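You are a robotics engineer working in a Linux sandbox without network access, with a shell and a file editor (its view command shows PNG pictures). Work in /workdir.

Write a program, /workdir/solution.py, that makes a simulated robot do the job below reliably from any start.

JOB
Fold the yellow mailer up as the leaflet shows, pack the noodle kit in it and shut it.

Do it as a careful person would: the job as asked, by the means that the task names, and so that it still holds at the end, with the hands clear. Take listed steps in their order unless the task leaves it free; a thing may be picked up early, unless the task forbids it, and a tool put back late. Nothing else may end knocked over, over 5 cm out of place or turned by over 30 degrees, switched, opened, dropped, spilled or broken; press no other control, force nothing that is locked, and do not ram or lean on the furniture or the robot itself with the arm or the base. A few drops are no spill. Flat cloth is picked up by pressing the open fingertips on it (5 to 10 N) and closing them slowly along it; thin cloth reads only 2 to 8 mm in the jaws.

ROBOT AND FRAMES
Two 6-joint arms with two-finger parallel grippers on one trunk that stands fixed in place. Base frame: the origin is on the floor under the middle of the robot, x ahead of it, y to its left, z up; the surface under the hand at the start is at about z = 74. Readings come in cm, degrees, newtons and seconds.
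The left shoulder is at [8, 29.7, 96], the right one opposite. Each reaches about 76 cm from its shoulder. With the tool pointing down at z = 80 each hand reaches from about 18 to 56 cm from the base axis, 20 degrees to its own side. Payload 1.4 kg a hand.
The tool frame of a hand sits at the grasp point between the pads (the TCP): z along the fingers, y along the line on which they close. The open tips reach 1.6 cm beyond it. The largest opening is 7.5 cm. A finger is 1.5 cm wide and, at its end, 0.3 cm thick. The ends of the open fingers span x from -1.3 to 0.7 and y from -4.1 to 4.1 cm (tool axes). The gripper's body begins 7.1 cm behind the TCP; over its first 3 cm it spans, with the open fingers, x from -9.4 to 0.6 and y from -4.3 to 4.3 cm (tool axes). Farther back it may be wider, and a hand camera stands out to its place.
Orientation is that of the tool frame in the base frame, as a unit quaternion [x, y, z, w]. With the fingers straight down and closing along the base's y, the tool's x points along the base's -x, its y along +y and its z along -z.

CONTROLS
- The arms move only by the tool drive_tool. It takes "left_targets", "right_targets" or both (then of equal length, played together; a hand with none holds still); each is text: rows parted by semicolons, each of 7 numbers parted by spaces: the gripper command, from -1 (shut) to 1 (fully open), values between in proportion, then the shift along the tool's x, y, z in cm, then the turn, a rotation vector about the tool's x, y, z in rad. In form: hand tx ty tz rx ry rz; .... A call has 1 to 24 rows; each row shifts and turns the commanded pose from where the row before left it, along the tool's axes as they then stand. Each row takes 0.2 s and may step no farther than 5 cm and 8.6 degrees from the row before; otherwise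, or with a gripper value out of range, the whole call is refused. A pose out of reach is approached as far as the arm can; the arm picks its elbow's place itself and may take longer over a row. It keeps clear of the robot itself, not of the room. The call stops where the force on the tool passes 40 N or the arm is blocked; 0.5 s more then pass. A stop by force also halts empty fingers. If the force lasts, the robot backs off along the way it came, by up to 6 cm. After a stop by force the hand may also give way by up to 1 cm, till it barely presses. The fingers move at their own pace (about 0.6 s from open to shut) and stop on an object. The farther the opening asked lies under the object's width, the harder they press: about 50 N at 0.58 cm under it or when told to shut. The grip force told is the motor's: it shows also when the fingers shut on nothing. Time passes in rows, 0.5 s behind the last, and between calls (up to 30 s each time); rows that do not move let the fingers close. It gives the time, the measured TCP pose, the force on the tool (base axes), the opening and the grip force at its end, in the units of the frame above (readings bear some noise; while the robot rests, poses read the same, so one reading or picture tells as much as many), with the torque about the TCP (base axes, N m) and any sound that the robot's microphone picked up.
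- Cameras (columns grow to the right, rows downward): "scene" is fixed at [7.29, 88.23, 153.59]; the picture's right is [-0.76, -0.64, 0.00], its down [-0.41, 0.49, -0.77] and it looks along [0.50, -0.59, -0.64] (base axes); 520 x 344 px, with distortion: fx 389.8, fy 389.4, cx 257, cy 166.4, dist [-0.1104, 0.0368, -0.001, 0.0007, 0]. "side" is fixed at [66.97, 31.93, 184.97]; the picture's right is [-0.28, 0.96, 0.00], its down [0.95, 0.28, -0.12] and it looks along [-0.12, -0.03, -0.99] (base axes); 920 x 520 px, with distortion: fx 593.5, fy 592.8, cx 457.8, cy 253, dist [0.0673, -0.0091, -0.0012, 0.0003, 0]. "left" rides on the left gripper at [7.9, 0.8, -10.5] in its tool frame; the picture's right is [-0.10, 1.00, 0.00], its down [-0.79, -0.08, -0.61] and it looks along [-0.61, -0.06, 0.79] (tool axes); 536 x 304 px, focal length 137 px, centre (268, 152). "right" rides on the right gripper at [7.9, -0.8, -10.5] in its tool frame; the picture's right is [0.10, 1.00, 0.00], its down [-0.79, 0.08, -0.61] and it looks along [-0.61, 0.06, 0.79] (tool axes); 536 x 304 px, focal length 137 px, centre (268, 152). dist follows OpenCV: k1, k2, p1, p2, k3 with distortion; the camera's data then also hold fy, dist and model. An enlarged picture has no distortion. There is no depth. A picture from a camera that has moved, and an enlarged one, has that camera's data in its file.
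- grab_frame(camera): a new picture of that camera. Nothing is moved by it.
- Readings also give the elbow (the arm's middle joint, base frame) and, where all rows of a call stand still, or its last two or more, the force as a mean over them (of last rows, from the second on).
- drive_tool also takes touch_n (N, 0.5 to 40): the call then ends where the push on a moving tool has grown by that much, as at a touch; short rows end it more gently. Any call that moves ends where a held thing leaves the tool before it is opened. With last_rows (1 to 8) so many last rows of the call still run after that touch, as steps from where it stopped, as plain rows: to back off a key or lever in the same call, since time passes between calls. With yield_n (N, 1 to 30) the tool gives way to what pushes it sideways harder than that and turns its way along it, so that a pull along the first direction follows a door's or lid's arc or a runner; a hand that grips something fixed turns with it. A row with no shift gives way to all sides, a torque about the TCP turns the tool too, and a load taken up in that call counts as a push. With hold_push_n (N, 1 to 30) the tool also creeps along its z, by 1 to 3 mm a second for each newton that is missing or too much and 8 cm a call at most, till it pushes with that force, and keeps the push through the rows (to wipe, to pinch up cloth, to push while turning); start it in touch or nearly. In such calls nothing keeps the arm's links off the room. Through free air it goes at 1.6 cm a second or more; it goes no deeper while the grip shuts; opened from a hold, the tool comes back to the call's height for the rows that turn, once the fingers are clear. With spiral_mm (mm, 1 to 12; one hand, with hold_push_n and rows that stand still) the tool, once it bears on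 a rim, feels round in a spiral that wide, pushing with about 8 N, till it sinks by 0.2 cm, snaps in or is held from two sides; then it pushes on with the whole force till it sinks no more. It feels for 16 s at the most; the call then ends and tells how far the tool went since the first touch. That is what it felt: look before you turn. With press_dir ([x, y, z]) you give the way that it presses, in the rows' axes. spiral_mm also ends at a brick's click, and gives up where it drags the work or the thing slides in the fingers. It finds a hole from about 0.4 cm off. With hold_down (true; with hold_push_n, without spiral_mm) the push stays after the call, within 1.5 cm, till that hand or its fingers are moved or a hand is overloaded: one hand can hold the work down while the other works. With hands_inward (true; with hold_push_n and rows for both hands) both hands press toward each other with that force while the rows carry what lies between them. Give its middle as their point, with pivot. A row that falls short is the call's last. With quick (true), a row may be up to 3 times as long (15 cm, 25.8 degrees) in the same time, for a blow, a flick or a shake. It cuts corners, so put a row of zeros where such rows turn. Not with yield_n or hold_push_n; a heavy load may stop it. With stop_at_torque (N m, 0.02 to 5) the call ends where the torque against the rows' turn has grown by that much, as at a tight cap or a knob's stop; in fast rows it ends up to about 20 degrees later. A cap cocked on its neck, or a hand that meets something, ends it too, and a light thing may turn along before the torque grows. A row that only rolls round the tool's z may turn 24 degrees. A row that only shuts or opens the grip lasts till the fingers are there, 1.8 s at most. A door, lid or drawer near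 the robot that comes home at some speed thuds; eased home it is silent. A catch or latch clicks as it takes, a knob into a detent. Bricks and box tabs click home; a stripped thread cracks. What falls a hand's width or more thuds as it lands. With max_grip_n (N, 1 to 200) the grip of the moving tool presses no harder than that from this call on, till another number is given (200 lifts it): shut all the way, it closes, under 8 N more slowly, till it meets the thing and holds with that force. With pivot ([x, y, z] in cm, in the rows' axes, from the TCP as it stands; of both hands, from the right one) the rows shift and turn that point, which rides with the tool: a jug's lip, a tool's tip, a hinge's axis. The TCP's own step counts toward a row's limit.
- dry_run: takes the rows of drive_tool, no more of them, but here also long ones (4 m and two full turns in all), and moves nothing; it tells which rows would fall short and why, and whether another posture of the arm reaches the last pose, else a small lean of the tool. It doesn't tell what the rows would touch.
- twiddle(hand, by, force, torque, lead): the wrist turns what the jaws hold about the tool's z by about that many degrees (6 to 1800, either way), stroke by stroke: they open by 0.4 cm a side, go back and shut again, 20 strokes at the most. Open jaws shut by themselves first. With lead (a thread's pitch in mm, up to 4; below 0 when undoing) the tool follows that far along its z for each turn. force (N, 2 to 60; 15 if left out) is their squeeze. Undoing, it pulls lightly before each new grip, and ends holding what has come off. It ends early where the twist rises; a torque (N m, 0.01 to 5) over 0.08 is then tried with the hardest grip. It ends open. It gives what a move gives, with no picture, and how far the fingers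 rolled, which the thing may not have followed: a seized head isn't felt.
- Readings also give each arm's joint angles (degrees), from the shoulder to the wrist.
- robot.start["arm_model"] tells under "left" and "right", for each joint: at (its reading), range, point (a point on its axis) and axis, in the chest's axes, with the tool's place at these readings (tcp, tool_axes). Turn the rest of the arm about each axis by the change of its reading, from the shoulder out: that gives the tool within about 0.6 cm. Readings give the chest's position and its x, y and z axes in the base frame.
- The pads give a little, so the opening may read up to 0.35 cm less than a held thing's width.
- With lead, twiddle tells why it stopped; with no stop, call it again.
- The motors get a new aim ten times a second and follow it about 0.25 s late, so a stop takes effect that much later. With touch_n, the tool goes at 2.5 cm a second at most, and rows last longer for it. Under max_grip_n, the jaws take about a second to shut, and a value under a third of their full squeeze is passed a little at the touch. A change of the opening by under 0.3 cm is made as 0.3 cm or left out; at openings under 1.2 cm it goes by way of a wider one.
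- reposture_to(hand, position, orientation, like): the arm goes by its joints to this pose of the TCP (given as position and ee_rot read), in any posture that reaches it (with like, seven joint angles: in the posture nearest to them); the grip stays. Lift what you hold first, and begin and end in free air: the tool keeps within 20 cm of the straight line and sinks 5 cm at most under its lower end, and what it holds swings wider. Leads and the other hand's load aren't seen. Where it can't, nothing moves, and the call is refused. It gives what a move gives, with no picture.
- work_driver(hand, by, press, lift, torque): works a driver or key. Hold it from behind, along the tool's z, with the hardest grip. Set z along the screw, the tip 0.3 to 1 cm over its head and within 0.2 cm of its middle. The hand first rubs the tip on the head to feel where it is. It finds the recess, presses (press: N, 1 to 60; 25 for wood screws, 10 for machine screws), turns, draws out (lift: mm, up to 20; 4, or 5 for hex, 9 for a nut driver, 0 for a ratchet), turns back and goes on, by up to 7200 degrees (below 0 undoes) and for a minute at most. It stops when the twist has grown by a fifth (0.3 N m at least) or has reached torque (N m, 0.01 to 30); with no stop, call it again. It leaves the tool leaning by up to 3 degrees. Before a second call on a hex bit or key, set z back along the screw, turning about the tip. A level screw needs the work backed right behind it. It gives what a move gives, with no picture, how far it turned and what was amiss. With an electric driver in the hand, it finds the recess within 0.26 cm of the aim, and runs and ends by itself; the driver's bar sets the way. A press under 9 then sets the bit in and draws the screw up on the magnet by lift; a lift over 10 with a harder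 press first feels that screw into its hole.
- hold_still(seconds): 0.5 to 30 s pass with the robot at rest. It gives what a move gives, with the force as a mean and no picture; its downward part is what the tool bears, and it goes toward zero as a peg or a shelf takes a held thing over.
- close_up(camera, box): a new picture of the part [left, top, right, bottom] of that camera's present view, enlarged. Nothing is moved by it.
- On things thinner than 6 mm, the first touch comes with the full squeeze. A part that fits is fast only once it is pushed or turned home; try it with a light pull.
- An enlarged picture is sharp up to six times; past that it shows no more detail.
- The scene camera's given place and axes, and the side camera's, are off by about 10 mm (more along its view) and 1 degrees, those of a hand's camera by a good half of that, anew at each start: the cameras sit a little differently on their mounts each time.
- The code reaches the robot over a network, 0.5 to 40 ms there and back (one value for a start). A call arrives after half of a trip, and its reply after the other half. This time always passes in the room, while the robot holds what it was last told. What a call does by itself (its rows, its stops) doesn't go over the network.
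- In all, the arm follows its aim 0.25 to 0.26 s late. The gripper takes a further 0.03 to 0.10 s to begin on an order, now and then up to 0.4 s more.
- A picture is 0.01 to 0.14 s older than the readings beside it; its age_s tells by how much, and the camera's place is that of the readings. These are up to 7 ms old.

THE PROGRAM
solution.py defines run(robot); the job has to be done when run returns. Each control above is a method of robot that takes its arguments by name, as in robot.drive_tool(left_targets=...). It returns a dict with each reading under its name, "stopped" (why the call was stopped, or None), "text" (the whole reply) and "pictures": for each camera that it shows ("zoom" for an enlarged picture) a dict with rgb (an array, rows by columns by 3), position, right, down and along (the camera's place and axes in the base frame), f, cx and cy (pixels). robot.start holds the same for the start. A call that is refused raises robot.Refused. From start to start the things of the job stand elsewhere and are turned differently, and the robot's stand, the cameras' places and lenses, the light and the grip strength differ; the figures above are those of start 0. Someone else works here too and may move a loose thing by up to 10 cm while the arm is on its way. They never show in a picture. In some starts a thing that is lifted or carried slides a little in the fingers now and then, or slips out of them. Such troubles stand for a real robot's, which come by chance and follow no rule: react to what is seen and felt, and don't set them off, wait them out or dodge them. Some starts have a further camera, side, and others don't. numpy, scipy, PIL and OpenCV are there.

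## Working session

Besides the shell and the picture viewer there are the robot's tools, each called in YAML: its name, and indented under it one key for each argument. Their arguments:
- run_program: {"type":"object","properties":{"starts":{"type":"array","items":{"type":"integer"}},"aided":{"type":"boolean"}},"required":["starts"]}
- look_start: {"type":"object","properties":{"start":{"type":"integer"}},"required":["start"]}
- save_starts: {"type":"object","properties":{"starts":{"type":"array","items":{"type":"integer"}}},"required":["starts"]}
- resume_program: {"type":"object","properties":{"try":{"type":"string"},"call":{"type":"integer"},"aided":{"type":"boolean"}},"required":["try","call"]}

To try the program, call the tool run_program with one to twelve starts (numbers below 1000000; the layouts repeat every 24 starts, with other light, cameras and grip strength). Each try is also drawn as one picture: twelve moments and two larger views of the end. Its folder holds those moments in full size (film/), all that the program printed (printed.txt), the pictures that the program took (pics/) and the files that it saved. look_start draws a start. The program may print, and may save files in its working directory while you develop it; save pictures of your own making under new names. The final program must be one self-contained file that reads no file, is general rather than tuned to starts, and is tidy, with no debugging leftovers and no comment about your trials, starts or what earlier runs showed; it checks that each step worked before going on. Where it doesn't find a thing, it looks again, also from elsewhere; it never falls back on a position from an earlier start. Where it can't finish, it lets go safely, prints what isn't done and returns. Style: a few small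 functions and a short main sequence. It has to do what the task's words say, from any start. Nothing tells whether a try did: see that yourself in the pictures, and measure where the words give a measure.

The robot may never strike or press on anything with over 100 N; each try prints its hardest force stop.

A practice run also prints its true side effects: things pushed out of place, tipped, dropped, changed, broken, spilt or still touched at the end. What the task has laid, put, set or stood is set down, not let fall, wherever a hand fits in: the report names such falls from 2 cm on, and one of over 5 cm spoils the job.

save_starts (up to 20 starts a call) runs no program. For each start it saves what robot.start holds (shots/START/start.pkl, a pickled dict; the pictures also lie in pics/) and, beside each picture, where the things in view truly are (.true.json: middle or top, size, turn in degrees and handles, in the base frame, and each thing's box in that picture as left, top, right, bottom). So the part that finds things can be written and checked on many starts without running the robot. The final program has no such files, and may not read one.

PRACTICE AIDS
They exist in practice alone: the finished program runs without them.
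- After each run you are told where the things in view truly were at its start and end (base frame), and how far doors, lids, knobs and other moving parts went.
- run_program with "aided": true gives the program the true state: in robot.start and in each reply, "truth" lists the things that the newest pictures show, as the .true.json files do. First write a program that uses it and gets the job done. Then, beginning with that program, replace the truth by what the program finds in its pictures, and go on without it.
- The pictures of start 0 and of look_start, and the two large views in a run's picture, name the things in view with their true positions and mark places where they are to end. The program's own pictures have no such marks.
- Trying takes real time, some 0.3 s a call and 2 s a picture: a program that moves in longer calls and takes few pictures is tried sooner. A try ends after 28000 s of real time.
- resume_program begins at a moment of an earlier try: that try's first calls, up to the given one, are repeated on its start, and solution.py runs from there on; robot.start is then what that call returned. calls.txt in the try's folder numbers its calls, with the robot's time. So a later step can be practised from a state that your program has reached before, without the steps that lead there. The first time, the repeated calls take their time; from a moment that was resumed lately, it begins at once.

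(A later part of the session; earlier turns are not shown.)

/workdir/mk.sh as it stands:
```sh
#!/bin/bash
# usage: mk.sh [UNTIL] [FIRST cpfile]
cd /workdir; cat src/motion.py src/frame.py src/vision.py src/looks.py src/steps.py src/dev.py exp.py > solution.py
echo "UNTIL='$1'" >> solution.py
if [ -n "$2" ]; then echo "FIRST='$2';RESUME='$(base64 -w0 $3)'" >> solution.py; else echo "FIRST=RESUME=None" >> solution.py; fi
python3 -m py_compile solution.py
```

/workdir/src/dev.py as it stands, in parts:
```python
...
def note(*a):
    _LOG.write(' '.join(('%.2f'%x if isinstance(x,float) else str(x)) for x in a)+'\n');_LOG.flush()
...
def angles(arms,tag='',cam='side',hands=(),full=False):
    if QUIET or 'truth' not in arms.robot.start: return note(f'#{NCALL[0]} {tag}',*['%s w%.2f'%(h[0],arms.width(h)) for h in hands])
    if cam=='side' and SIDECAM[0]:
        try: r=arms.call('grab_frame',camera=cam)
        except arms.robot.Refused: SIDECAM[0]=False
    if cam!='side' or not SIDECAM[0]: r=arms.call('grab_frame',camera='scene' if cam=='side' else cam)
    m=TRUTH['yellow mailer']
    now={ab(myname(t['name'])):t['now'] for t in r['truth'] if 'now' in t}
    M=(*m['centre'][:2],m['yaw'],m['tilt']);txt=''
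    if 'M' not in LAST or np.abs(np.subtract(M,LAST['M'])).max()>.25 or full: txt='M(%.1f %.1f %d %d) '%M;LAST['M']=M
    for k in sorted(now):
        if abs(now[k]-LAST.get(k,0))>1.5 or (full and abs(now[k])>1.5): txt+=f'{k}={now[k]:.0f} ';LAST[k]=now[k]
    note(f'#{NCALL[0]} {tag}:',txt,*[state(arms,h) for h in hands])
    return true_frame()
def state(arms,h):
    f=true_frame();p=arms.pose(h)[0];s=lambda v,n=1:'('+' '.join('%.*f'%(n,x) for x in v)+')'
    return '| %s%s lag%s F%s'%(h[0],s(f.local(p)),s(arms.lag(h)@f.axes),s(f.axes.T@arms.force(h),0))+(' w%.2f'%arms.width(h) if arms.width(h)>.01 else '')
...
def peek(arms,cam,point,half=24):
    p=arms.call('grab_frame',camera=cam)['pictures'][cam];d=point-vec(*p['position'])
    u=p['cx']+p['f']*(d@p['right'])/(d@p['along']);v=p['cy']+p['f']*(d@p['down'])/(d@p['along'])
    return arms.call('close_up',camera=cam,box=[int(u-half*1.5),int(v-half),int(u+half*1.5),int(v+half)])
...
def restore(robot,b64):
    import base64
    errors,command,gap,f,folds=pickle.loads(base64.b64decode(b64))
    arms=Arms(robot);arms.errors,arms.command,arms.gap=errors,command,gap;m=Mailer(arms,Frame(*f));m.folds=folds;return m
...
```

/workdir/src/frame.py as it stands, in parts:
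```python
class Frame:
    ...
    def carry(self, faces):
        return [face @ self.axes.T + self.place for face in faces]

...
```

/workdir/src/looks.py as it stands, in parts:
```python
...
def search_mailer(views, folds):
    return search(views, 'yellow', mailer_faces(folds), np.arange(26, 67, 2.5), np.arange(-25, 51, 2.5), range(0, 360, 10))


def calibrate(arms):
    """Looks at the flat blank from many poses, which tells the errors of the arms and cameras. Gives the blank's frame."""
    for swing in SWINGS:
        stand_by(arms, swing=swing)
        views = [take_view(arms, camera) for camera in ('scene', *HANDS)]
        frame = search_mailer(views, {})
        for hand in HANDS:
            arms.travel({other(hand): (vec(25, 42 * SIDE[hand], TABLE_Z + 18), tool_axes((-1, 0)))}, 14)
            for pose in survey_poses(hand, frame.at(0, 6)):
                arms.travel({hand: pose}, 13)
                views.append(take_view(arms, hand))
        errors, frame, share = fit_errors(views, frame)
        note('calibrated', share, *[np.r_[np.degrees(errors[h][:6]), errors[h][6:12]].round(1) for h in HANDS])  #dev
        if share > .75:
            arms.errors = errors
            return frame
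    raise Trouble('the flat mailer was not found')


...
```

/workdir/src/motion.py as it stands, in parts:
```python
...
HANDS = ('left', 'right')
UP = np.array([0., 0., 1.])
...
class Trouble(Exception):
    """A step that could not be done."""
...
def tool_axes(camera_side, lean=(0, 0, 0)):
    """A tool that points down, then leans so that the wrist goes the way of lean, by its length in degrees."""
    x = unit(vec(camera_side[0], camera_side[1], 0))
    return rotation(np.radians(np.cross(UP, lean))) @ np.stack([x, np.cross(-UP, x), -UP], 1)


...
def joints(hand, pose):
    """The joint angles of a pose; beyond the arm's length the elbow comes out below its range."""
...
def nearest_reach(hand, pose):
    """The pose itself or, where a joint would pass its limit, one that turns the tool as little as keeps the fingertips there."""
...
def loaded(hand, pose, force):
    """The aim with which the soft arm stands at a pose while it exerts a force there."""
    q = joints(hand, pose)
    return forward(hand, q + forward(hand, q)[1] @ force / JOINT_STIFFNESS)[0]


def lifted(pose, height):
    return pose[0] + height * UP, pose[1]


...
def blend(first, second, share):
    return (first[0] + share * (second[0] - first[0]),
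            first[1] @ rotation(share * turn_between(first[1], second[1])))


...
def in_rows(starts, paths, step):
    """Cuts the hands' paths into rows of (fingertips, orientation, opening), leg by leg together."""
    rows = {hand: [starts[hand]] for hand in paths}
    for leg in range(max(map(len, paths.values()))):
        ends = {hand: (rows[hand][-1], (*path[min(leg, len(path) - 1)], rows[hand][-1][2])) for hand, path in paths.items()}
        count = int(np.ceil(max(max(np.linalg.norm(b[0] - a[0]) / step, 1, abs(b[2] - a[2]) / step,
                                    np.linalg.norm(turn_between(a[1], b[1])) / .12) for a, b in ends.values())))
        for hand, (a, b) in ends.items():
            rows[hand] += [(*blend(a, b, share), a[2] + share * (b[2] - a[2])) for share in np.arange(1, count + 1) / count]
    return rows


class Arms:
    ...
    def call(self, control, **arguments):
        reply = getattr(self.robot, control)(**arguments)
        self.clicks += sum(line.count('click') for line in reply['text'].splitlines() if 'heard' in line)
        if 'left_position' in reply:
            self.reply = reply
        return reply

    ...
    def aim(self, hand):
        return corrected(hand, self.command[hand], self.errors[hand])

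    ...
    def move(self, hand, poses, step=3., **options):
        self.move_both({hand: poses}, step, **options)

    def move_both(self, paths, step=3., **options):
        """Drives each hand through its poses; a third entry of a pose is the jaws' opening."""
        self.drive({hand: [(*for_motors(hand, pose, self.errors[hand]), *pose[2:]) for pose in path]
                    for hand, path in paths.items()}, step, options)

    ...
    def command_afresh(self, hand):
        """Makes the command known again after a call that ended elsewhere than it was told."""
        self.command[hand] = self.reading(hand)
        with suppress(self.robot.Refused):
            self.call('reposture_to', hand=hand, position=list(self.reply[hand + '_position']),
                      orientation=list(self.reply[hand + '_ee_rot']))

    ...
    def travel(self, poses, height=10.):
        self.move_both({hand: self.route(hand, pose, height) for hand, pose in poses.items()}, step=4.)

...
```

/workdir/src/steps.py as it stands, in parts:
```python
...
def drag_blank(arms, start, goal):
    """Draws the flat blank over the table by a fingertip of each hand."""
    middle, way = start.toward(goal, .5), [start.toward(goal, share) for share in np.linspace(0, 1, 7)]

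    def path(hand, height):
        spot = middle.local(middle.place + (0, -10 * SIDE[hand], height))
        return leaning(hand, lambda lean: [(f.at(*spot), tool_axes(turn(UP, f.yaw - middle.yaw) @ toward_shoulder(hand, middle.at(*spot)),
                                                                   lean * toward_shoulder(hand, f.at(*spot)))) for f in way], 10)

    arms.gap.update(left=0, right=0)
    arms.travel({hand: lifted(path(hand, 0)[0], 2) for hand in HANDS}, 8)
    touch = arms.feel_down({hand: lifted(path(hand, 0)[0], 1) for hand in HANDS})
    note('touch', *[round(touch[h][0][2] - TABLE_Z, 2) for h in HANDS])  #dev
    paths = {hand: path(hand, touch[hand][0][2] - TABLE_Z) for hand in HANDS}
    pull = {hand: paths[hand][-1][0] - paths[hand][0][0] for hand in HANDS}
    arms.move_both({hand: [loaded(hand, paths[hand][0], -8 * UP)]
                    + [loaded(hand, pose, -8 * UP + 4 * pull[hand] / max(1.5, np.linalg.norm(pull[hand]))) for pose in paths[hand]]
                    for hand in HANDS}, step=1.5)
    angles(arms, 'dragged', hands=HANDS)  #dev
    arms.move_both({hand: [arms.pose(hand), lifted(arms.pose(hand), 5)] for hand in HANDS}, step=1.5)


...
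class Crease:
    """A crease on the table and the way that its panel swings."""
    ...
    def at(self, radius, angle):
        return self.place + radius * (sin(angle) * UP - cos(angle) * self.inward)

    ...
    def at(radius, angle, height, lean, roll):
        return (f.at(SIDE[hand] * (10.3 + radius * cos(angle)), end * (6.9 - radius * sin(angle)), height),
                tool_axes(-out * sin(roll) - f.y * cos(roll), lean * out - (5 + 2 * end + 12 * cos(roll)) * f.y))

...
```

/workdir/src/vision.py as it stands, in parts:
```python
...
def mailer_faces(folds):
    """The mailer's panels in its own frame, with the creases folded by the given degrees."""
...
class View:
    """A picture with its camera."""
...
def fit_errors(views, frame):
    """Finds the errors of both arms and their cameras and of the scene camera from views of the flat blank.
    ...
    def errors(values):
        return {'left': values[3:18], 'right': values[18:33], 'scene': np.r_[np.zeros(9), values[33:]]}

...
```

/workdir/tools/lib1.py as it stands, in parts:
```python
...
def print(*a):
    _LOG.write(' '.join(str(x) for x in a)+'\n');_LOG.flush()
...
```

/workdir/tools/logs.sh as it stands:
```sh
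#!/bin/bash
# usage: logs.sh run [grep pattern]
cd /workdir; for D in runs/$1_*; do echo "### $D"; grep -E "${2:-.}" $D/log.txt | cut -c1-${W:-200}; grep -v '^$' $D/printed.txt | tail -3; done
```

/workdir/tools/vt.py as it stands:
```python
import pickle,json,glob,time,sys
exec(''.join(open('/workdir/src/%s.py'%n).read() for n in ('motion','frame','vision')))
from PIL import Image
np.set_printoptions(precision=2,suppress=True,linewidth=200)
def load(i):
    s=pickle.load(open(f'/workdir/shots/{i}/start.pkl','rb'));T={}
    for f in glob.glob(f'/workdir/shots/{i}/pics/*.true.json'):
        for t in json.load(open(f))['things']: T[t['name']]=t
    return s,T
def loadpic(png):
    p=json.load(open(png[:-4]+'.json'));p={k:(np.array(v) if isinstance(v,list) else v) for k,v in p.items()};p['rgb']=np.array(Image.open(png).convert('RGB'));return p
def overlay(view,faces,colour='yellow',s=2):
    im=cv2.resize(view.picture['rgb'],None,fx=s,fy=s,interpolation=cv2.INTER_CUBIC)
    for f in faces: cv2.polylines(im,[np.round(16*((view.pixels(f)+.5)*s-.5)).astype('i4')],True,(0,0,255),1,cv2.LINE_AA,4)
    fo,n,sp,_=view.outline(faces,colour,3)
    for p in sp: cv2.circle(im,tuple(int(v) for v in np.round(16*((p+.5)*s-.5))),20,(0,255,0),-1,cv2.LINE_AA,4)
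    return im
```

run_program:
  starts: [10,5]
  aided: true

```text
start 10: the program ran to its end; ended at 391 s after 252 calls; force stops 0; side effects: none; picture: runs/091_start10/film.png
truly, at the start (base frame, cm): yellow mailer middle [37.1, 2.7, 74.1], turned -106.0 degrees; noodle kit middle [67.0, -23.2, 75.9], turned 130.0 degrees; yellow mailer inside top [37.5, 2.6, 74.2], turned -106.0 degrees; yellow mailer right inner wall middle [31.6, -16.9, 74.1], turned to 0.0 degrees (shut 90.0, open 0.0); yellow mailer right wall top middle [32.5, -13.7, 74.1], turned to 0.0 degrees (shut 90.0, open 0.0); yellow mailer right back ear middle [42.7, -12.7, 74.1], turned to 0.0 degrees (shut 90.0, open 0.0); yellow mailer right outer wall middle [33.4, -10.5, 74.1], turned to 0.0 degrees (shut 90.0, open 0.0); yellow mailer left front ear middle [31.5, 18.1, 74.1], turned to -0.0 degrees (shut 90.0, open 0.0); yellow mailer front wall middle [27.8, 5.3, 74.1], turned to 0.0 degrees (shut 90.0, open 0.0); yellow mailer left outer wall middle [40.8, 15.9, 74.1], turned to 0.0 degrees (shut 90.0, open 0.0); yellow mailer left wall top middle [41.7, 19.1, 74.1], turned to 0.0 degrees (shut 90.0, open 0.0); yellow mailer right lid wing middle [52.6, -14.3, 74.1], turned to 0.0 degrees (shut 90.0, open 0.0); yellow mailer left inner wall middle [42.6, 22.3, 74.1], turned to 0.0 degrees (shut 90.0, open 0.0); yellow mailer right front ear middle [24.3, -7.5, 74.1], turned to -0.0 degrees (shut 90.0, open 0.0); yellow mailer left back ear middle [49.9, 12.9, 74.1], turned to 0.0 degrees (shut 90.0, open 0.0); yellow mailer back wall middle [46.4, 0.1, 74.1], turned to -0.0 degrees (shut 90.0, open 0.0)
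truly, at the end (base frame, cm): yellow mailer middle [40.4, 0.9, 74.1], turned -8.0 degrees; noodle kit middle [62.3, -24.7, 75.9], turned -176.0 degrees; yellow mailer inside top [40.5, 1.3, 74.2], turned -8.0 degrees; yellow mailer back wall middle [41.7, 10.6, 74.1], turned to -0.0 degrees (shut 90.0, open 0.0); yellow mailer front wall middle [39.1, -8.7, 74.1], turned to -0.0 degrees (shut 90.0, open 0.0); yellow mailer lid middle [43.0, 20.0, 74.1], turned to 0.0 degrees (shut 90.0, open 0.0); yellow mailer right front ear middle [52.3, -10.3, 74.1], turned to 0.3 degrees (shut 90.0, open 0.0); yellow mailer left back ear middle [28.5, 12.2, 74.1], turned to 0.1 degrees (shut 90.0, open 0.0); yellow mailer left lid wing middle [31.1, 21.9, 74.1], turned to 0.2 degrees (shut 90.0, open 0.0); yellow mailer right back ear middle [54.9, 8.6, 74.1], turned to 0.3 degrees (shut 90.0, open 0.0); yellow mailer right outer wall middle [54.0, -0.9, 74.1], turned to 0.0 degrees (shut 90.0, open 0.0); yellow mailer left front ear middle [26.0, -6.7, 74.1], turned to 0.2 degrees (shut 90.0, open 0.0); yellow mailer left outer wall middle [26.9, 2.8, 74.1], turned to 0.0 degrees (shut 90.0, open 0.0); yellow mailer right lid wing middle [55.1, 18.7, 74.1], turned to 0.5 degrees (shut 90.0, open 0.0); yellow mailer right wall top middle [57.3, -1.4, 74.1], turned to -0.0 degrees (shut 90.0, open 0.0); yellow mailer left wall top middle [23.6, 3.2, 74.1], turned to -0.0 degrees (shut 90.0, open 0.0)
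truly, parts that move: yellow mailer right inner wall turns from 90 (shut) to 0 (open) degrees: 0 at the start, 0 to 0 on the way, -0 at the end; yellow mailer right wall top turns from 90 (shut) to 0 (open) degrees: 0 at the start, -0.1 to 0 on the way, -0 at the end; yellow mailer right back ear turns from 90 (shut) to 0 (open) degrees: 0 at the start, 0 to 0.3 on the way, 0.3 at the end; yellow mailer right outer wall turns from 90 (shut) to 0 (open) degrees: 0 at the start, 0 to 0.1 on the way, 0 at the end; yellow mailer left front ear turns from 90 (shut) to 0 (open) degrees: -0 at the start, -0 to 0.2 on the way, 0.2 at the end; yellow mailer front wall turns from 90 (shut) to 0 (open) degrees: 0 at the start, -0.1 to 0.2 on the way, -0 at the end; yellow mailer left outer wall turns from 90 (shut) to 0 (open) degrees: 0 at the start, 0 to 0.1 on the way, 0 at the end; yellow mailer left wall top turns from 90 (shut) to 0 (open) degrees: 0 at the start, 0 to 0 on the way, -0 at the end

start 5: the program ran to its end; ended at 614 s after 353 calls; force stops 0; side effects: none; picture: runs/091_start5/film.png
truly, at the start (base frame, cm): yellow mailer middle [47.0, 17.9, 74.1], turned -79.0 degrees; noodle kit middle [55.2, -10.6, 76.0], turned 151.0 degrees; yellow mailer inside top [47.4, 18.0, 74.2], turned -79.0 degrees; yellow mailer left front ear middle [35.0, 29.1, 74.1], turned to -0.0 degrees (shut 90.0, open 0.0); yellow mailer front wall middle [37.5, 16.0, 74.1], turned to 0.0 degrees (shut 90.0, open 0.0); yellow mailer left outer wall middle [44.3, 31.4, 74.1], turned to 0.0 degrees (shut 90.0, open 0.0); yellow mailer left wall top middle [43.6, 34.6, 74.1], turned to 0.0 degrees (shut 90.0, open 0.0); yellow mailer left inner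 wall middle [43.0, 37.9, 74.1], turned to 0.0 degrees (shut 90.0, open 0.0); yellow mailer right front ear middle [40.3, 3.0, 74.1], turned to -0.0 degrees (shut 90.0, open 0.0); yellow mailer left back ear middle [53.7, 32.9, 74.1], turned to 0.0 degrees (shut 90.0, open 0.0); yellow mailer back wall middle [56.5, 19.9, 74.1], turned to -0.0 degrees (shut 90.0, open 0.0); yellow mailer right outer wall middle [49.7, 4.5, 74.1], turned to 0.0 degrees (shut 90.0, open 0.0); yellow mailer right wall top middle [50.4, 1.3, 74.1], turned to -0.0 degrees (shut 90.0, open 0.0); yellow mailer right back ear middle [59.0, 6.8, 74.1], turned to 0.0 degrees (shut 90.0, open 0.0); yellow mailer right inner wall middle [51.0, -2.0, 74.1], turned to -0.0 degrees (shut 90.0, open 0.0); yellow mailer left lid wing middle [63.7, 33.7, 74.1], turned to 0.0 degrees (shut 90.0, open 0.0)
truly, at the end (base frame, cm): yellow mailer middle [41.0, 0.6, 74.1], turned -13.0 degrees; noodle kit middle [62.8, -24.9, 75.9], turned -176.0 degrees; yellow mailer inside top [41.1, 1.0, 74.2], turned -13.0 degrees; yellow mailer back wall middle [43.2, 10.1, 74.1], turned to -0.0 degrees (shut 90.0, open 0.0); yellow mailer front wall middle [38.9, -8.8, 74.1], turned to -0.0 degrees (shut 90.0, open 0.0); yellow mailer lid middle [45.2, 19.4, 74.1], turned to 0.0 degrees (shut 90.0, open 0.0); yellow mailer left back ear middle [30.1, 12.8, 74.1], turned to 0.3 degrees (shut 90.0, open 0.0); yellow mailer right front ear middle [52.0, -11.6, 74.1], turned to 0.3 degrees (shut 90.0, open 0.0); yellow mailer left lid wing middle [33.5, 22.3, 74.1], turned to 0.2 degrees (shut 90.0, open 0.0); yellow mailer left front ear middle [26.0, -5.8, 74.1], turned to 0.3 degrees (shut 90.0, open 0.0); yellow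 mailer right back ear middle [56.1, 7.0, 74.1], turned to 0.3 degrees (shut 90.0, open 0.0); yellow mailer left outer wall middle [27.7, 3.6, 74.1], turned to 0.0 degrees (shut 90.0, open 0.0); yellow mailer right outer wall middle [54.4, -2.4, 74.1], turned to 0.0 degrees (shut 90.0, open 0.0); yellow mailer right lid wing middle [57.1, 17.0, 74.1], turned to 0.4 degrees (shut 90.0, open 0.0); yellow mailer tuck flap middle [47.2, 28.5, 74.1], turned to 0.0 degrees (shut 90.0, open 0.0); yellow mailer left wall top middle [24.4, 4.3, 74.1], turned to -0.0 degrees (shut 90.0, open 0.0)
truly, parts that move: yellow mailer left front ear turns from 90 (shut) to 0 (open) degrees: -0 at the start, -0 to 0.3 on the way, 0.3 at the end; yellow mailer front wall turns from 90 (shut) to 0 (open) degrees: 0 at the start, 0 to 0.3 on the way, -0 at the end; yellow mailer left outer wall turns from 90 (shut) to 0 (open) degrees: 0 at the start, 0 to 0.1 on the way, 0 at the end; yellow mailer left wall top turns from 90 (shut) to 0 (open) degrees: 0 at the start, 0 to 0 on the way, -0 at the end; yellow mailer left inner wall turns from 90 (shut) to 0 (open) degrees: 0 at the start, 0 to 0 on the way, -0 at the end; yellow mailer right front ear turns from 90 (shut) to 0 (open) degrees: -0 at the start, -0 to 0.3 on the way, 0.3 at the end; yellow mailer left back ear turns from 90 (shut) to 0 (open) degrees: 0 at the start, 0 to 0.3 on the way, 0.3 at the end; yellow mailer back wall turns from 90 (shut) to 0 (open) degrees: -0 at the start, -0 to -0 on the way, -0 at the end
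```

```bash
cd /workdir && W=170 tools/logs.sh 091 | awk 'NR<48 || /###/ {print; if(/###/&&NR>5) c=NR} c&&NR>c&&NR<c+28{print}'
```

```text
### runs/091_start10
  !slack #14 left 6/8 0 [-44.  67.  22.  79. -13. -36.] [45. -5. 87.]
  !slack #16 left 0/8 0 [-44.  67.  22.  79. -13. -36.] [45. -5. 87.]
  !slack #42 right 4/8 -2 [25. 61. 36. 90. -8.  3.] [ 44. -10.  87.]
calibrated 0.85 [-0.1 -0.1  0.5  3.6 -1.3  1.8 -0.   0.2 -0.  -0.7  0.2  0.6] [ 0.1 -0.1  0.7  3.3  0.7  2.6  0.  -0.2 -0.  -0.1 -0.2  0.7]
== calibrated @56 t=105
#67 KIT [ 67.65 -23.27 129.94] score 2318/4883 err [ 0.65 -0.07] 0 75.90 0
#75 drawn: M(34.9 4.6 -113 0)  | r(16.6 26.7 4.0) lag(1.0 -1.4 -0.9) F(-2 3 4)
#80 KIT [ 57.75 -24.04 147.96] score 3812/5080 err [ 0.35 -0.14] 1 75.90 0
#83 kit gripped: M(34.8 4.6 -114 0)  | r(16.9 32.5 1.3) lag(-0.1 0.1 -0.0) F(1 -2 -0) w5.60
== aside @84 t=160
#89 LOOK 1.02 (34.9 4.8 246) err(0.2 0.1 -0.1)
drag to [41.  1.] -69
touch 0.13 0.19
#97 dragged: M(38.0 1.2 -89 0)  | l(-9.7 -0.4 0.1) lag(1.3 -1.1 -0.4) F(-5 2 14) | r(10.1 6.0 0.1) lag(-0.2 1.6 -0.4) F(1 -5 11)
#103 LOOK 1.00 (38.1 1.3 271) err(0.1 0.1 -0.1)
drag to [41.  1.] -44
touch 0.12 0.13
#112 dragged: M(39.0 0.5 -71 0)  | l(-9.5 2.7 -0.0) lag(-1.7 -3.1 -0.6) F(0 6 15) | r(10.5 1.3 0.1) lag(-0.0 2.4 -0.4) F(-1 -5 10)
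#117 LOOK 1.01 (39.1 0.5 289) err(0.1 -0.0 0.2)
drag to [41.  1.] -26
touch 0.19 0.18
#125 dragged: M(39.1 0.3 -53 0)  | l(-8.4 5.4 0.0) lag(-2.8 -2.3 -0.6) F(4 5 13) | r(10.2 -1.6 0.1) lag(0.6 1.9 -0.4) F(-2 -5 8)
#130 LOOK 0.99 (39.2 0.4 307) err(0.2 0.1 -0.2)
drag to [41.  1.] -8
touch 0.17 0.18
#138 dragged: M(40.3 0.4 -19 0)  | l(-5.7 8.6 0.0) lag(-2.9 -0.2 -0.6) F(4 2 17) | r(6.7 -7.3 0.1) lag(1.3 1.1 -0.4) F(-4 -3 7)
#143 LOOK 1.02 (40.4 0.5 340) err(0.1 0.1 -0.5)
drag to [41.  1.] 0
touch 0.23 0.12
#152 dragged: M(40.4 0.7 -13 0)  | l(-2.4 9.8 0.1) lag(-3.4 0.2 -0.6) F(7 0 12) | r(3.6 -9.4 0.1) lag(1.9 1.1 -0.4) F(-6 -3 9)
#157 LOOK 1.01 (40.5 0.8 347) err(0.1 0.1 0.3)
drag to [41.  1.] 0
touch 0.09 0.13
#166 dragged: M(40.4 0.7 -11 0)  | l(-1.5 10.1 0.1) lag(-3.4 0.2 -0.8) F(6 1 13) | r(2.5 -9.7 0.2) lag(2.1 0.9 -0.4) F(-5 -1 7)
#171 LOOK 1.00 (40.4 0.7 349) err(0.0 0.0 -0.1)
drag to [41.  1.] 0
touch 0.13 0.14
#180 dragged: M(40.5 0.8 -10 0)  | l(-1.5 10.1 0.1) lag(-3.0 0.3 -0.8) F(6 -0 12) | r(2.4 -9.8 0.1) lag(1.9 0.8 -0.4) F(-4 -1 6)
#185 LOOK 1.02 (40.5 0.8 350) err(0.0 0.0 0.1)
drag to [41.  1.] 0
touch 0.14 0.15
#194 dragged: M(40.5 0.8 -9 0)  | l(-1.1 10.0 0.1) lag(-3.0 0.3 -0.8) F(5 1 12) | r(2.4 -9.8 0.2) lag(1.7 0.6 -0.4) F(-4 -2 4)
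#199 LOOK 1.02 (40.6 0.9 351) err(0.1 0.1 -0.4)
drag to [41.  1.] 0
touch 0.13 0.14
#208 dragged:  | l(-1.4 10.1 0.1) lag(-2.8 0.2 -0.7) F(4 1 10) | r(2.7 -9.7 0.2) lag(1.2 0.4 -0.5) F(-2 -1 3)
### runs/091_start5
calibrated 0.28 [ 0.6 -0.5  0.1 -0.4 -2.5  1.7  0.   0.1  0.1  0.2  0.2 -0.7] [-0.2  0.2  0.3  1.6  0.7 -0.4 -0.  -0.1 -0.   0.3  0.2  0.1]
calibrated 0.25 [ 0.6 -0.5  0.2 -0.1 -2.3  1.6  0.   0.1  0.2  0.2  0.2 -0.7] [-0.1  0.1  0.3  2.1 -0.2 -0.  -0.  -0.1 -0.   0.1  0.1 -0.3]
  !#117  right hand out of reach, approached as far as the arm can: row 5 (row 5: joint 4 at its end (1 is at the shoulder); short by 0.5 cm and 3.0 degrees)
calibrated 0.92 [-0.2 -0.3  0.3 -0.3 -2.6  2.8 -0.   0.2  0.1  0.1  0.2 -0.4] [ 0.1  0.4  0.7  1.2  0.8 -1.   0.  -0.2 -0.1  0.   0.2  0.6]
== calibrated @175 t=349
#186 KIT [ 55.22 -10.5  150.58] score 3655/5030 err [0.02 0.1 ] 0 76.00 1
#189 kit gripped: M(47.0 17.9 -79 0)  | r(29.4 2.6 1.4) lag(0.1 0.1 -0.1) F(-1 -1 2) w5.59
== aside @190 t=386
#195 LOOK 0.82 (46.9 18.0 282) err(-0.1 0.1 0.7)
drag to [41.  1.] -78
touch 0.26 0.36
#203 dragged: M(42.4 4.7 -76 0)  | l(-7.1 0.7 0.2) lag(1.4 -1.6 -0.5) F(-6 3 14) | r(12.9 -4.7 0.1) lag(1.6 -2.3 -0.9) F(-2 2 8)
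#208 LOOK 0.93 (42.3 4.9 285) err(-0.1 0.2 0.6)
drag to [41.  1.] -30
touch 0.26 0.10
#217 dragged: M(40.9 1.5 -53 0)  | l(-8.5 3.4 0.2) lag(-2.1 -2.6 -0.6) F(3 7 12) | r(10.2 -4.0 0.0) lag(1.0 1.3 -0.5) F(-3 -3 7)
#223 LOOK 0.86 (40.9 1.6 308) err(0.1 0.1 0.8)
drag to [41.  1.] -7
touch 0.35 0.05
#232 dragged: M(41.0 0.5 -19 0)  | l(-5.6 8.5 0.2) lag(-3.5 -0.6 -0.5) F(5 5 15) | r(5.8 -8.0 -0.0) lag(1.7 1.2 -0.4) F(-5 -3 10)
#238 LOOK 0.90 (40.9 0.7 341) err(-0.1 0.2 0.3)
drag to [41.  1.] 0
touch 0.33 0.03
#247 dragged: M(41.1 0.5 -15 0)  | l(-2.4 10.0 0.1) lag(-4.4 -0.3 -0.5) F(6 2 13) | r(2.0 -9.6 0.0) lag(3.0 1.4 -0.4) F(-8 -2 9)
#252 LOOK 0.87 (41.0 0.7 345) err(-0.0 0.2 0.1)
drag to [41.  1.] 0
touch 0.31 0.07
```

```bash
cd /workdir && cat >> tools/vt.py <<'E'
_d=pickle.load(open('/workdir/runs/090_start10/data.pkl','rb'))[0];MOUNT={}
for h,pose,_,p in _d:
    if _ is not None: MOUNT[h]=((p['position']-pose[0])@pose[1],pose[1].T@np.stack([p[k] for k in('right','down','along')],1))
def view_of(png,errors=None):
    name=png[:-4].split('_')[-1];p=loadpic(png);rd=None
    if name in HANDS:
        A=Rotation.from_matrix(np.stack([p[k] for k in('right','down','along')],1)@MOUNT[name][1].T).as_matrix();rd=(p['position']-A@MOUNT[name][0],A)
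    return View(name,p,rd,np.zeros(15) if errors is None else errors[name])
def grid(ims,cols,path='/workdir/v/a.png',size=None):
    size=size or ims[0].shape[1::-1];ims=[cv2.resize(i,size,interpolation=cv2.INTER_AREA) for i in ims];ims+=[0*ims[0]]*(-len(ims)%cols)
    Image.fromarray(np.vstack([np.hstack(ims[i:i+cols]) for i in range(0,len(ims),cols)])).save(path)
E
ls runs/091_start5/pics | grep png | head -12; cat > t.py <<'E'
exec(open('/workdir/tools/vt.py').read()+open('/workdir/src/looks.py').read())
P=[p for p in sorted(glob.glob('runs/091_start5/pics/*.png')) if '000_' not in p]
V=[view_of(p) for p in P[:27]]
f=search_mailer(V[:3],{});print(f.place,f.yaw)
ims=[]
for v in V[:3]:
    im=overlay(v,f.carry(mailer_faces({})),s=1);im[v.yellow]=im[v.yellow]//2+np.uint8([0,100,100]);ims.append(im)
grid(ims,3,size=(440,270))
E
python3 t.py
```

```text
000_left.png
000_right.png
000_scene.png
000_side.png
003_scene.png
004_left.png
005_right.png
011_left.png
013_left.png
016_left.png
018_left.png
021_left.png
[53.5 27.5 74. ] 160
```

View /workdir/v/a.png

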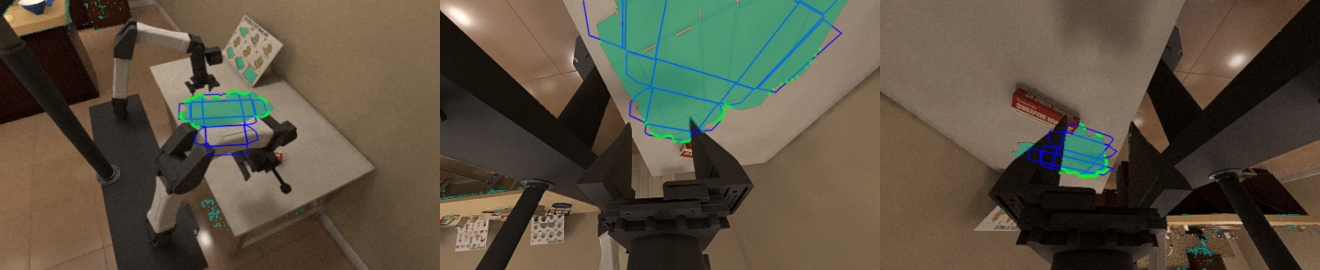

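```bash
cd /workdir && python3 - <<'E'
def sub(path,a,b,n=1):
    s=open(path).read();assert a in s,(path,a);open(path,'w').write(s.replace(a,b))
open('tools/ed.py','w').write('''def sub(path,a,b):
    path='/workdir/src/'+path+'.py' if '.' not in path else path
    s=open(path).read();assert s.count(a)==1,(path,s.count(a),a);open(path,'w').write(s.replace(a,b))
def between(path,a,b,new):
    path='/workdir/src/'+path+'.py' if '.' not in path else path
    s=open(path).read();i=s.index(a);j=s.index(b,i) if b else len(s);open(path,'w').write(s[:i]+new+s[j:])
''')
exec(open('tools/ed.py').read())
sub('looks','errors, frame, share = fit_errors(views, frame)','errors, frame, share = fit_errors(views, search_mailer(views, {}))')
sub('motion',"/ .12) for a, b","/ .11) for a, b")
sub('motion',"rows[hand] += [(*blend(a, b, share), a[2] + share * (b[2] - a[2])) for share in np.arange(1, count + 1) / count]",
"rows[hand] += [(*nearest_reach(hand, blend(a, b, share)), a[2] + share * (b[2] - a[2]))\n                           for share in np.arange(1, count + 1) / count]")
sub('motion','''        reply = getattr(self.robot, control)(**arguments)
''','''        try:
            reply = getattr(self.robot, control)(**arguments)
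        except self.robot.Refused as refusal:
            raise Trouble(f'the robot refused: {refusal}') from refusal
''')
sub('motion','suppress(self.robot.Refused)','suppress(Trouble)')
sub('dev','except arms.robot.Refused:','except Trouble:')
between('steps',"    pull = {hand:","    angles(arms, 'dragged'","""    arms.move_both({hand: [loaded(hand, pose, -7 * UP) for pose in paths[hand]] for hand in HANDS}, step=1.5)
    for _ in range(3):
        short = {hand: (paths[hand][-1][0] - arms.pose(hand)[0]) * (1, 1, 0) for hand in HANDS}
        arms.move_both({hand: [(arms.aim(hand)[0] + short[hand], arms.aim(hand)[1])] for hand in HANDS}, step=1)
""")
E
./mk.sh front
```

```text
(no output)
```

run_program:
  starts: [10,5]
  aided: true

```text
start 10: the program ran to its end; ended at 157 s after 80 calls; force stops 0; side effects: none; picture: runs/092_start10/film.png
truly, at the start (base frame, cm): yellow mailer middle [37.1, 2.7, 74.1], turned -106.0 degrees; noodle kit middle [67.0, -23.2, 75.9], turned 130.0 degrees; yellow mailer inside top [37.5, 2.6, 74.2], turned -106.0 degrees; yellow mailer right inner wall middle [31.6, -16.9, 74.1], turned to 0.0 degrees (shut 90.0, open 0.0); yellow mailer right wall top middle [32.5, -13.7, 74.1], turned to 0.0 degrees (shut 90.0, open 0.0); yellow mailer right back ear middle [42.7, -12.7, 74.1], turned to 0.0 degrees (shut 90.0, open 0.0); yellow mailer right outer wall middle [33.4, -10.5, 74.1], turned to 0.0 degrees (shut 90.0, open 0.0); yellow mailer left front ear middle [31.5, 18.1, 74.1], turned to -0.0 degrees (shut 90.0, open 0.0); yellow mailer front wall middle [27.8, 5.3, 74.1], turned to 0.0 degrees (shut 90.0, open 0.0); yellow mailer left outer wall middle [40.8, 15.9, 74.1], turned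 to 0.0 degrees (shut 90.0, open 0.0); yellow mailer left wall top middle [41.7, 19.1, 74.1], turned to 0.0 degrees (shut 90.0, open 0.0); yellow mailer right lid wing middle [52.6, -14.3, 74.1], turned to 0.0 degrees (shut 90.0, open 0.0); yellow mailer left inner wall middle [42.6, 22.3, 74.1], turned to 0.0 degrees (shut 90.0, open 0.0); yellow mailer right front ear middle [24.3, -7.5, 74.1], turned to -0.0 degrees (shut 90.0, open 0.0); yellow mailer left back ear middle [49.9, 12.9, 74.1], turned to 0.0 degrees (shut 90.0, open 0.0); yellow mailer back wall middle [46.4, 0.1, 74.1], turned to -0.0 degrees (shut 90.0, open 0.0)
truly, at the end (base frame, cm): yellow mailer middle [37.1, 2.7, 74.1], turned -106.0 degrees; noodle kit middle [62.9, -30.0, 75.9], turned 130.0 degrees; yellow mailer inside top [37.5, 2.6, 74.2], turned -106.0 degrees; yellow mailer right lid wing middle [52.6, -14.3, 74.1], turned to 0.0 degrees (shut 90.0, open 0.0); yellow mailer tuck flap middle [64.6, -5.1, 74.1], turned to -0.0 degrees (shut 90.0, open 0.0); yellow mailer lid middle [55.6, -2.5, 74.1], turned to 0.0 degrees (shut 90.0, open 0.0); yellow mailer right back ear middle [42.7, -12.7, 74.1], turned to 0.0 degrees (shut 90.0, open 0.0); yellow mailer back wall middle [46.4, 0.1, 74.1], turned to -0.0 degrees (shut 90.0, open 0.0); yellow mailer left lid wing middle [59.2, 9.0, 74.1], turned to 0.0 degrees (shut 90.0, open 0.0); yellow mailer right outer wall middle [33.4, -10.5, 74.1], turned to 0.0 degrees (shut 90.0, open 0.0); yellow mailer right wall top middle [32.5, -13.7, 74.1], turned to 0.0 degrees (shut 90.0, open 0.0); yellow mailer left front ear middle [31.5, 18.1, 74.1], turned to -0.0 degrees (shut 90.0, open 0.0); yellow mailer right inner wall middle [31.6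, -16.9, 74.1], turned to 0.0 degrees (shut 90.0, open 0.0); yellow mailer left inner wall middle [42.6, 22.3, 74.1], turned to 0.0 degrees (shut 90.0, open 0.0); yellow mailer left wall top middle [41.7, 19.1, 74.1], turned to 0.0 degrees (shut 90.0, open 0.0); yellow mailer left back ear middle [49.9, 12.9, 74.1], turned to 0.0 degrees (shut 90.0, open 0.0)
truly, parts that move: yellow mailer right inner wall turns from 90 (shut) to 0 (open) degrees: 0 at the start, 0 to 0 on the way, 0 at the end; yellow mailer right wall top turns from 90 (shut) to 0 (open) degrees: 0 at the start, 0 to 0 on the way, 0 at the end; yellow mailer right back ear turns from 90 (shut) to 0 (open) degrees: 0 at the start, 0 to 0 on the way, 0 at the end; yellow mailer right outer wall turns from 90 (shut) to 0 (open) degrees: 0 at the start, 0 to 0 on the way, 0 at the end; yellow mailer left front ear turns from 90 (shut) to 0 (open) degrees: -0 at the start, -0 to -0 on the way, -0 at the end; yellow mailer front wall turns from 90 (shut) to 0 (open) degrees: 0 at the start, 0 to 0 on the way, 0 at the end; yellow mailer left outer wall turns from 90 (shut) to 0 (open) degrees: 0 at the start, 0 to 0 on the way, 0 at the end; yellow mailer left wall top turns from 90 (shut) to 0 (open) degrees: 0 at the start, 0 to 0 on the way, 0 at the end

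start 5: the program ran to its end; ended at 383 s after 211 calls; force stops 1, the hardest at 40 N; side effects: kit is still touched; picture: runs/092_start5/film.png
truly, at the start (base frame, cm): yellow mailer middle [47.0, 17.9, 74.1], turned -79.0 degrees; noodle kit middle [55.2, -10.6, 76.0], turned 151.0 degrees; yellow mailer inside top [47.4, 18.0, 74.2], turned -79.0 degrees; yellow mailer left front ear middle [35.0, 29.1, 74.1], turned to -0.0 degrees (shut 90.0, open 0.0); yellow mailer front wall middle [37.5, 16.0, 74.1], turned to 0.0 degrees (shut 90.0, open 0.0); yellow mailer left outer wall middle [44.3, 31.4, 74.1], turned to 0.0 degrees (shut 90.0, open 0.0); yellow mailer left wall top middle [43.6, 34.6, 74.1], turned to 0.0 degrees (shut 90.0, open 0.0); yellow mailer left inner wall middle [43.0, 37.9, 74.1], turned to 0.0 degrees (shut 90.0, open 0.0); yellow mailer right front ear middle [40.3, 3.0, 74.1], turned to -0.0 degrees (shut 90.0, open 0.0); yellow mailer left back ear middle [53.7, 32.9, 74.1], turned to 0.0 degrees (shut 90.0, open 0.0); yellow mailer back wall middle [56.5, 19.9, 74.1], turned to -0.0 degrees (shut 90.0, open 0.0); yellow mailer right outer wall middle [49.7, 4.5, 74.1], turned to 0.0 degrees (shut 90.0, open 0.0); yellow mailer right wall top middle [50.4, 1.3, 74.1], turned to -0.0 degrees (shut 90.0, open 0.0); yellow mailer right back ear middle [59.0, 6.8, 74.1], turned to 0.0 degrees (shut 90.0, open 0.0); yellow mailer right inner wall middle [51.0, -2.0, 74.1], turned to -0.0 degrees (shut 90.0, open 0.0); yellow mailer left lid wing middle [63.7, 33.7, 74.1], turned to 0.0 degrees (shut 90.0, open 0.0)
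truly, at the end (base frame, cm): yellow mailer middle [41.2, 1.2, 74.1], turned -1.0 degrees; noodle kit middle [62.4, -25.1, 75.9], turned -175.0 degrees; yellow mailer inside top [41.2, 1.6, 74.2], turned -1.0 degrees; yellow mailer front wall middle [41.0, -8.4, 74.1], turned to 0.1 degrees (shut 90.0, open 0.0); yellow mailer back wall middle [41.4, 11.0, 74.1], turned to 0.1 degrees (shut 90.0, open 0.0); yellow mailer right front ear middle [54.3, -8.5, 74.1], turned to 0.2 degrees (shut 90.0, open 0.0); yellow mailer left outer wall middle [27.5, 1.5, 74.1], turned to 0.2 degrees (shut 90.0, open 0.0); yellow mailer left back ear middle [28.1, 11.0, 74.1], turned to 0.4 degrees (shut 90.0, open 0.0); yellow mailer left wall top middle [24.2, 1.6, 74.1], turned to -0.0 degrees (shut 90.0, open 0.0); yellow mailer left front ear middle [27.7, -8.1, 74.1], turned to 0.4 degrees (shut 90.0, open 0.0); yellow mailer right outer wall middle [54.9, 1.0, 74.1], turned to 0.1 degrees (shut 90.0, open 0.0); yellow mailer left inner wall middle [20.9, 1.6, 74.1], turned to -0.0 degrees (shut 90.0, open 0.0); yellow mailer lid middle [41.5, 20.5, 74.1], turned to -0.1 degrees (shut 90.0, open 0.0); yellow mailer right back ear middle [54.7, 10.5, 74.1], turned to 0.3 degrees (shut 90.0, open 0.0); yellow mailer right wall top middle [58.2, 0.9, 74.1], turned to 0.1 degrees (shut 90.0, open 0.0); yellow mailer left lid wing middle [29.4, 21.0, 74.1], turned to 0.2 degrees (shut 90.0, open 0.0)
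truly, parts that move: yellow mailer left front ear turns from 90 (shut) to 0 (open) degrees: -0 at the start, -0 to 0.4 on the way, 0.4 at the end; yellow mailer front wall turns from 90 (shut) to 0 (open) degrees: 0 at the start, 0 to 0.3 on the way, 0.1 at the end; yellow mailer left outer wall turns from 90 (shut) to 0 (open) degrees: 0 at the start, 0 to 0.2 on the way, 0.2 at the end; yellow mailer left wall top turns from 90 (shut) to 0 (open) degrees: 0 at the start, 0 to 0 on the way, -0 at the end; yellow mailer left inner wall turns from 90 (shut) to 0 (open) degrees: 0 at the start, 0 to 0 on the way, -0 at the end; yellow mailer right front ear turns from 90 (shut) to 0 (open) degrees: -0 at the start, -0 to 0.3 on the way, 0.2 at the end; yellow mailer left back ear turns from 90 (shut) to 0 (open) degrees: 0 at the start, 0 to 0.4 on the way, 0.4 at the end; yellow mailer back wall turns from 90 (shut) to 0 (open) degrees: -0 at the start, -0 to 0.1 on the way, 0.1 at the end
```

```bash
cd /workdir && W=170 tools/logs.sh 092 | grep -v slack
```

```text
### runs/092_start10
calibrated 0.87 [-0.2 -0.3  0.5  3.6 -1.4  1.8 -0.   0.2 -0.1 -0.7  0.2  0.6] [ 0.1  0.   0.6  3.4  0.8  2.7  0.  -0.2  0.  -0.1 -0.2  0.7]
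== calibrated @57 t=111
#68 KIT [ 67.52 -23.36 130.39] score 2109/4746 err [ 0.52 -0.16] 0 75.90 0
TROUBLE there was nothing to touch under the hand
### runs/092_start5
calibrated 0.92 [-0.2 -0.3  0.3 -0.2 -2.6  2.8 -0.   0.3  0.1  0.1  0.2 -0.3] [ 0.2  0.1  0.8  1.3  0.8 -0.8  0.  -0.3 -0.   0.1  0.2  0.8]
== calibrated @58 t=115
#69 KIT [ 55.38 -10.53 150.75] score 4135/5446 err [0.18 0.07] 0 76.00 1
#72 kit gripped: M(47.0 17.9 -79 0)  | r(29.7 2.7 1.3) lag(-0.2 0.1 -0.0) F(0 -1 0) w5.59
== aside @73 t=162
#78 LOOK 0.82 (47.0 18.1 282) err(-0.0 0.2 0.8)
drag to [41.  1.] -78
touch 0.34 0.47
#89 dragged: M(42.1 4.0 -75 0)  | l(-7.1 0.7 0.3) lag(1.7 -1.3 -0.6) F(-6 2 10) | r(12.4 -4.7 0.3) lag(0.4 -1.0 -0.6) F(1 -1 6)
#94 LOOK 0.92 (42.1 4.2 286) err(-0.0 0.2 0.5)
drag to [41.  1.] -29
touch 0.41 0.31
#105 dragged: M(40.8 1.5 -50 0)  | l(-8.8 2.5 0.4) lag(-2.7 -1.3 -0.5) F(4 3 9) | r(10.3 -3.1 0.1) lag(0.4 2.1 -0.6) F(-1 -4 8)
#111 LOOK 0.85 (40.8 1.5 310) err(-0.0 0.0 0.3)
drag to [41.  1.] -5
touch 0.39 0.26
#122 dragged: M(40.9 0.7 -9 0)  | l(-5.2 8.6 0.3) lag(-2.7 0.8 -0.5) F(4 -0 10) | r(5.6 -8.0 0.2) lag(1.2 0.9 -0.7) F(-2 -0 12)
#128 LOOK 0.87 (40.8 0.9 351) err(-0.1 0.2 0.4)
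drag to [41.  1.] 0
touch 0.37 0.25
#139 dragged: M(41.2 0.8 -2 0)  | l(-1.2 10.1 0.3) lag(-3.2 0.6 -0.5) F(5 -0 10) | r(1.2 -9.9 0.2) lag(2.8 0.8 -0.5) F(-7 -2 8)
#144 LOOK 0.86 (41.1 0.9 358) err(-0.1 0.1 -0.3)
== place @144 t=262
touch right 0.30
#161 pried table 0.11 edge 3.14: M(41.2 1.1 -2 0)  | l(0.2 27.9 1.9) lag(-0.1 -0.1 0.2) F(-0 -1 -1)
#169 pried table 0.19 edge 3.38:  | l(0.2 27.7 1.9) lag(-0.2 -0.2 0.3) F(0 1 -2)
#178 pried table 0.10 edge -0.04: li=4 tu=8  | l(0.1 31.2 2.5) lag(-0.1 -3.2 -0.4) F(1 10 0)
#181 swept: li=-0  | l(0.3 4.5 3.8) lag(-0.3 -0.2 -0.1) F(1 -1 -0)
#188 over 148 tip 147:  | l(0.1 3.0 2.2) lag(-0.1 -0.1 0.1) F(1 -1 -0)
#195 LOOK 0.87 (41.0 1.2 358) err(-0.1 0.2 0.1)
== back @195 t=358
touch left 0.65
  !#211 stopped in row 6 (left hand): the force on the tool passed its limit at 40 N (the readings are from after the stop); the commanded pose is now the measured one
TROUBLE a hand met something: stopped in row 6 (left hand): the force on the tool passed its limit at 40 N (the readings are from after the stop); the commanded pose is n
```

```bash
cd /workdir && grep slack runs/092_start5/log.txt | tail -5; tail -16 runs/092_start5/calls.txt | cut -c1-330
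```

```text
196 364.6 s drive_tool
197 365.9 s drive_tool
198 366.6 s drive_tool
199 367.4 s drive_tool
200 368.1 s drive_tool
201 369.3 s drive_tool
202 373.8 s drive_tool
203 374.5 s drive_tool
204 375.3 s drive_tool
205 376.0 s drive_tool
206 376.8 s drive_tool
207 377.5 s drive_tool
208 378.2 s drive_tool
209 379.0 s drive_tool
210 381.3 s drive_tool
211 382.9 s drive_tool
```

```bash
cd /workdir && ls runs/092_start5/film | tail -4; python3 - <<'E'
from PIL import Image
im=Image.open('/workdir/runs/092_start5/film.png');print(im.size);w,h=im.size
im.crop((0,int(h*.55),w,h)).resize((w*3//4,int(h*.45*3/4))).save('/workdir/v/a.png')
E
```

```text
08_218s.png
09_262s.png
10_314s.png
11_383s.png
(1280, 1000)
```

View /workdir/v/a.png

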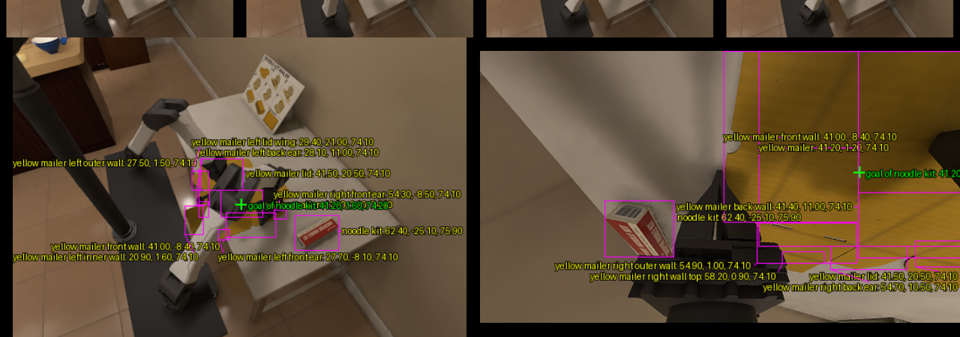

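```bash
cd /workdir && cp exp.py exp_chain.py && cat > exp.py <<'E'
def main(robot):
    m=restore(robot,RESUME);arms,f=m.arms,m.frame;angles(arms,'start',hands=HANDS)
    pose=(f.at(-2.5, 1), tool_axes(-f.x, -25 * f.x));arms.gap['left']=0
    arms.travel({'left':lifted(pose,2)},27);note(state(arms,'left'))
    for d in (1,.7,.4,.1,-.2,-.5):
        arms.move('left',[lifted(pose,d)]);note(d,state(arms,'left'))
    t=lifted(pose,.65)
    for N in (5,10,14):
        arms.move('left',[loaded('left',t,-N*UP)],step=1);note(N,state(arms,'left'),loaded('left',t,-N*UP)[0]-t[0],np.degrees(joints('left',t)))
    crease = Crease(f.at(4.5, -6.6), f.y);axes=tool_axes(crease.along,3*crease.along+3*crease.inward)
    arms.gap['right']=0
    arms.travel({'right':(crease.at(8,0)+2*UP,axes)},4);note(state(arms,'left'),state(arms,'right'))
    for r,z in ((8,0),(8,-.6),(6,-.6),(4,-.6),(3,-.6),(3,0),(3,.5)):
        arms.move('right',[(crease.at(r,0)+z*UP,axes)],step=.5);note(state(arms,'left'),state(arms,'right'))
    peek(arms,'scene',f.at(0,-4,8),50)
E
./mk.sh x x runs/092_start5/cp195.pkl
```

```text
(no output)
```

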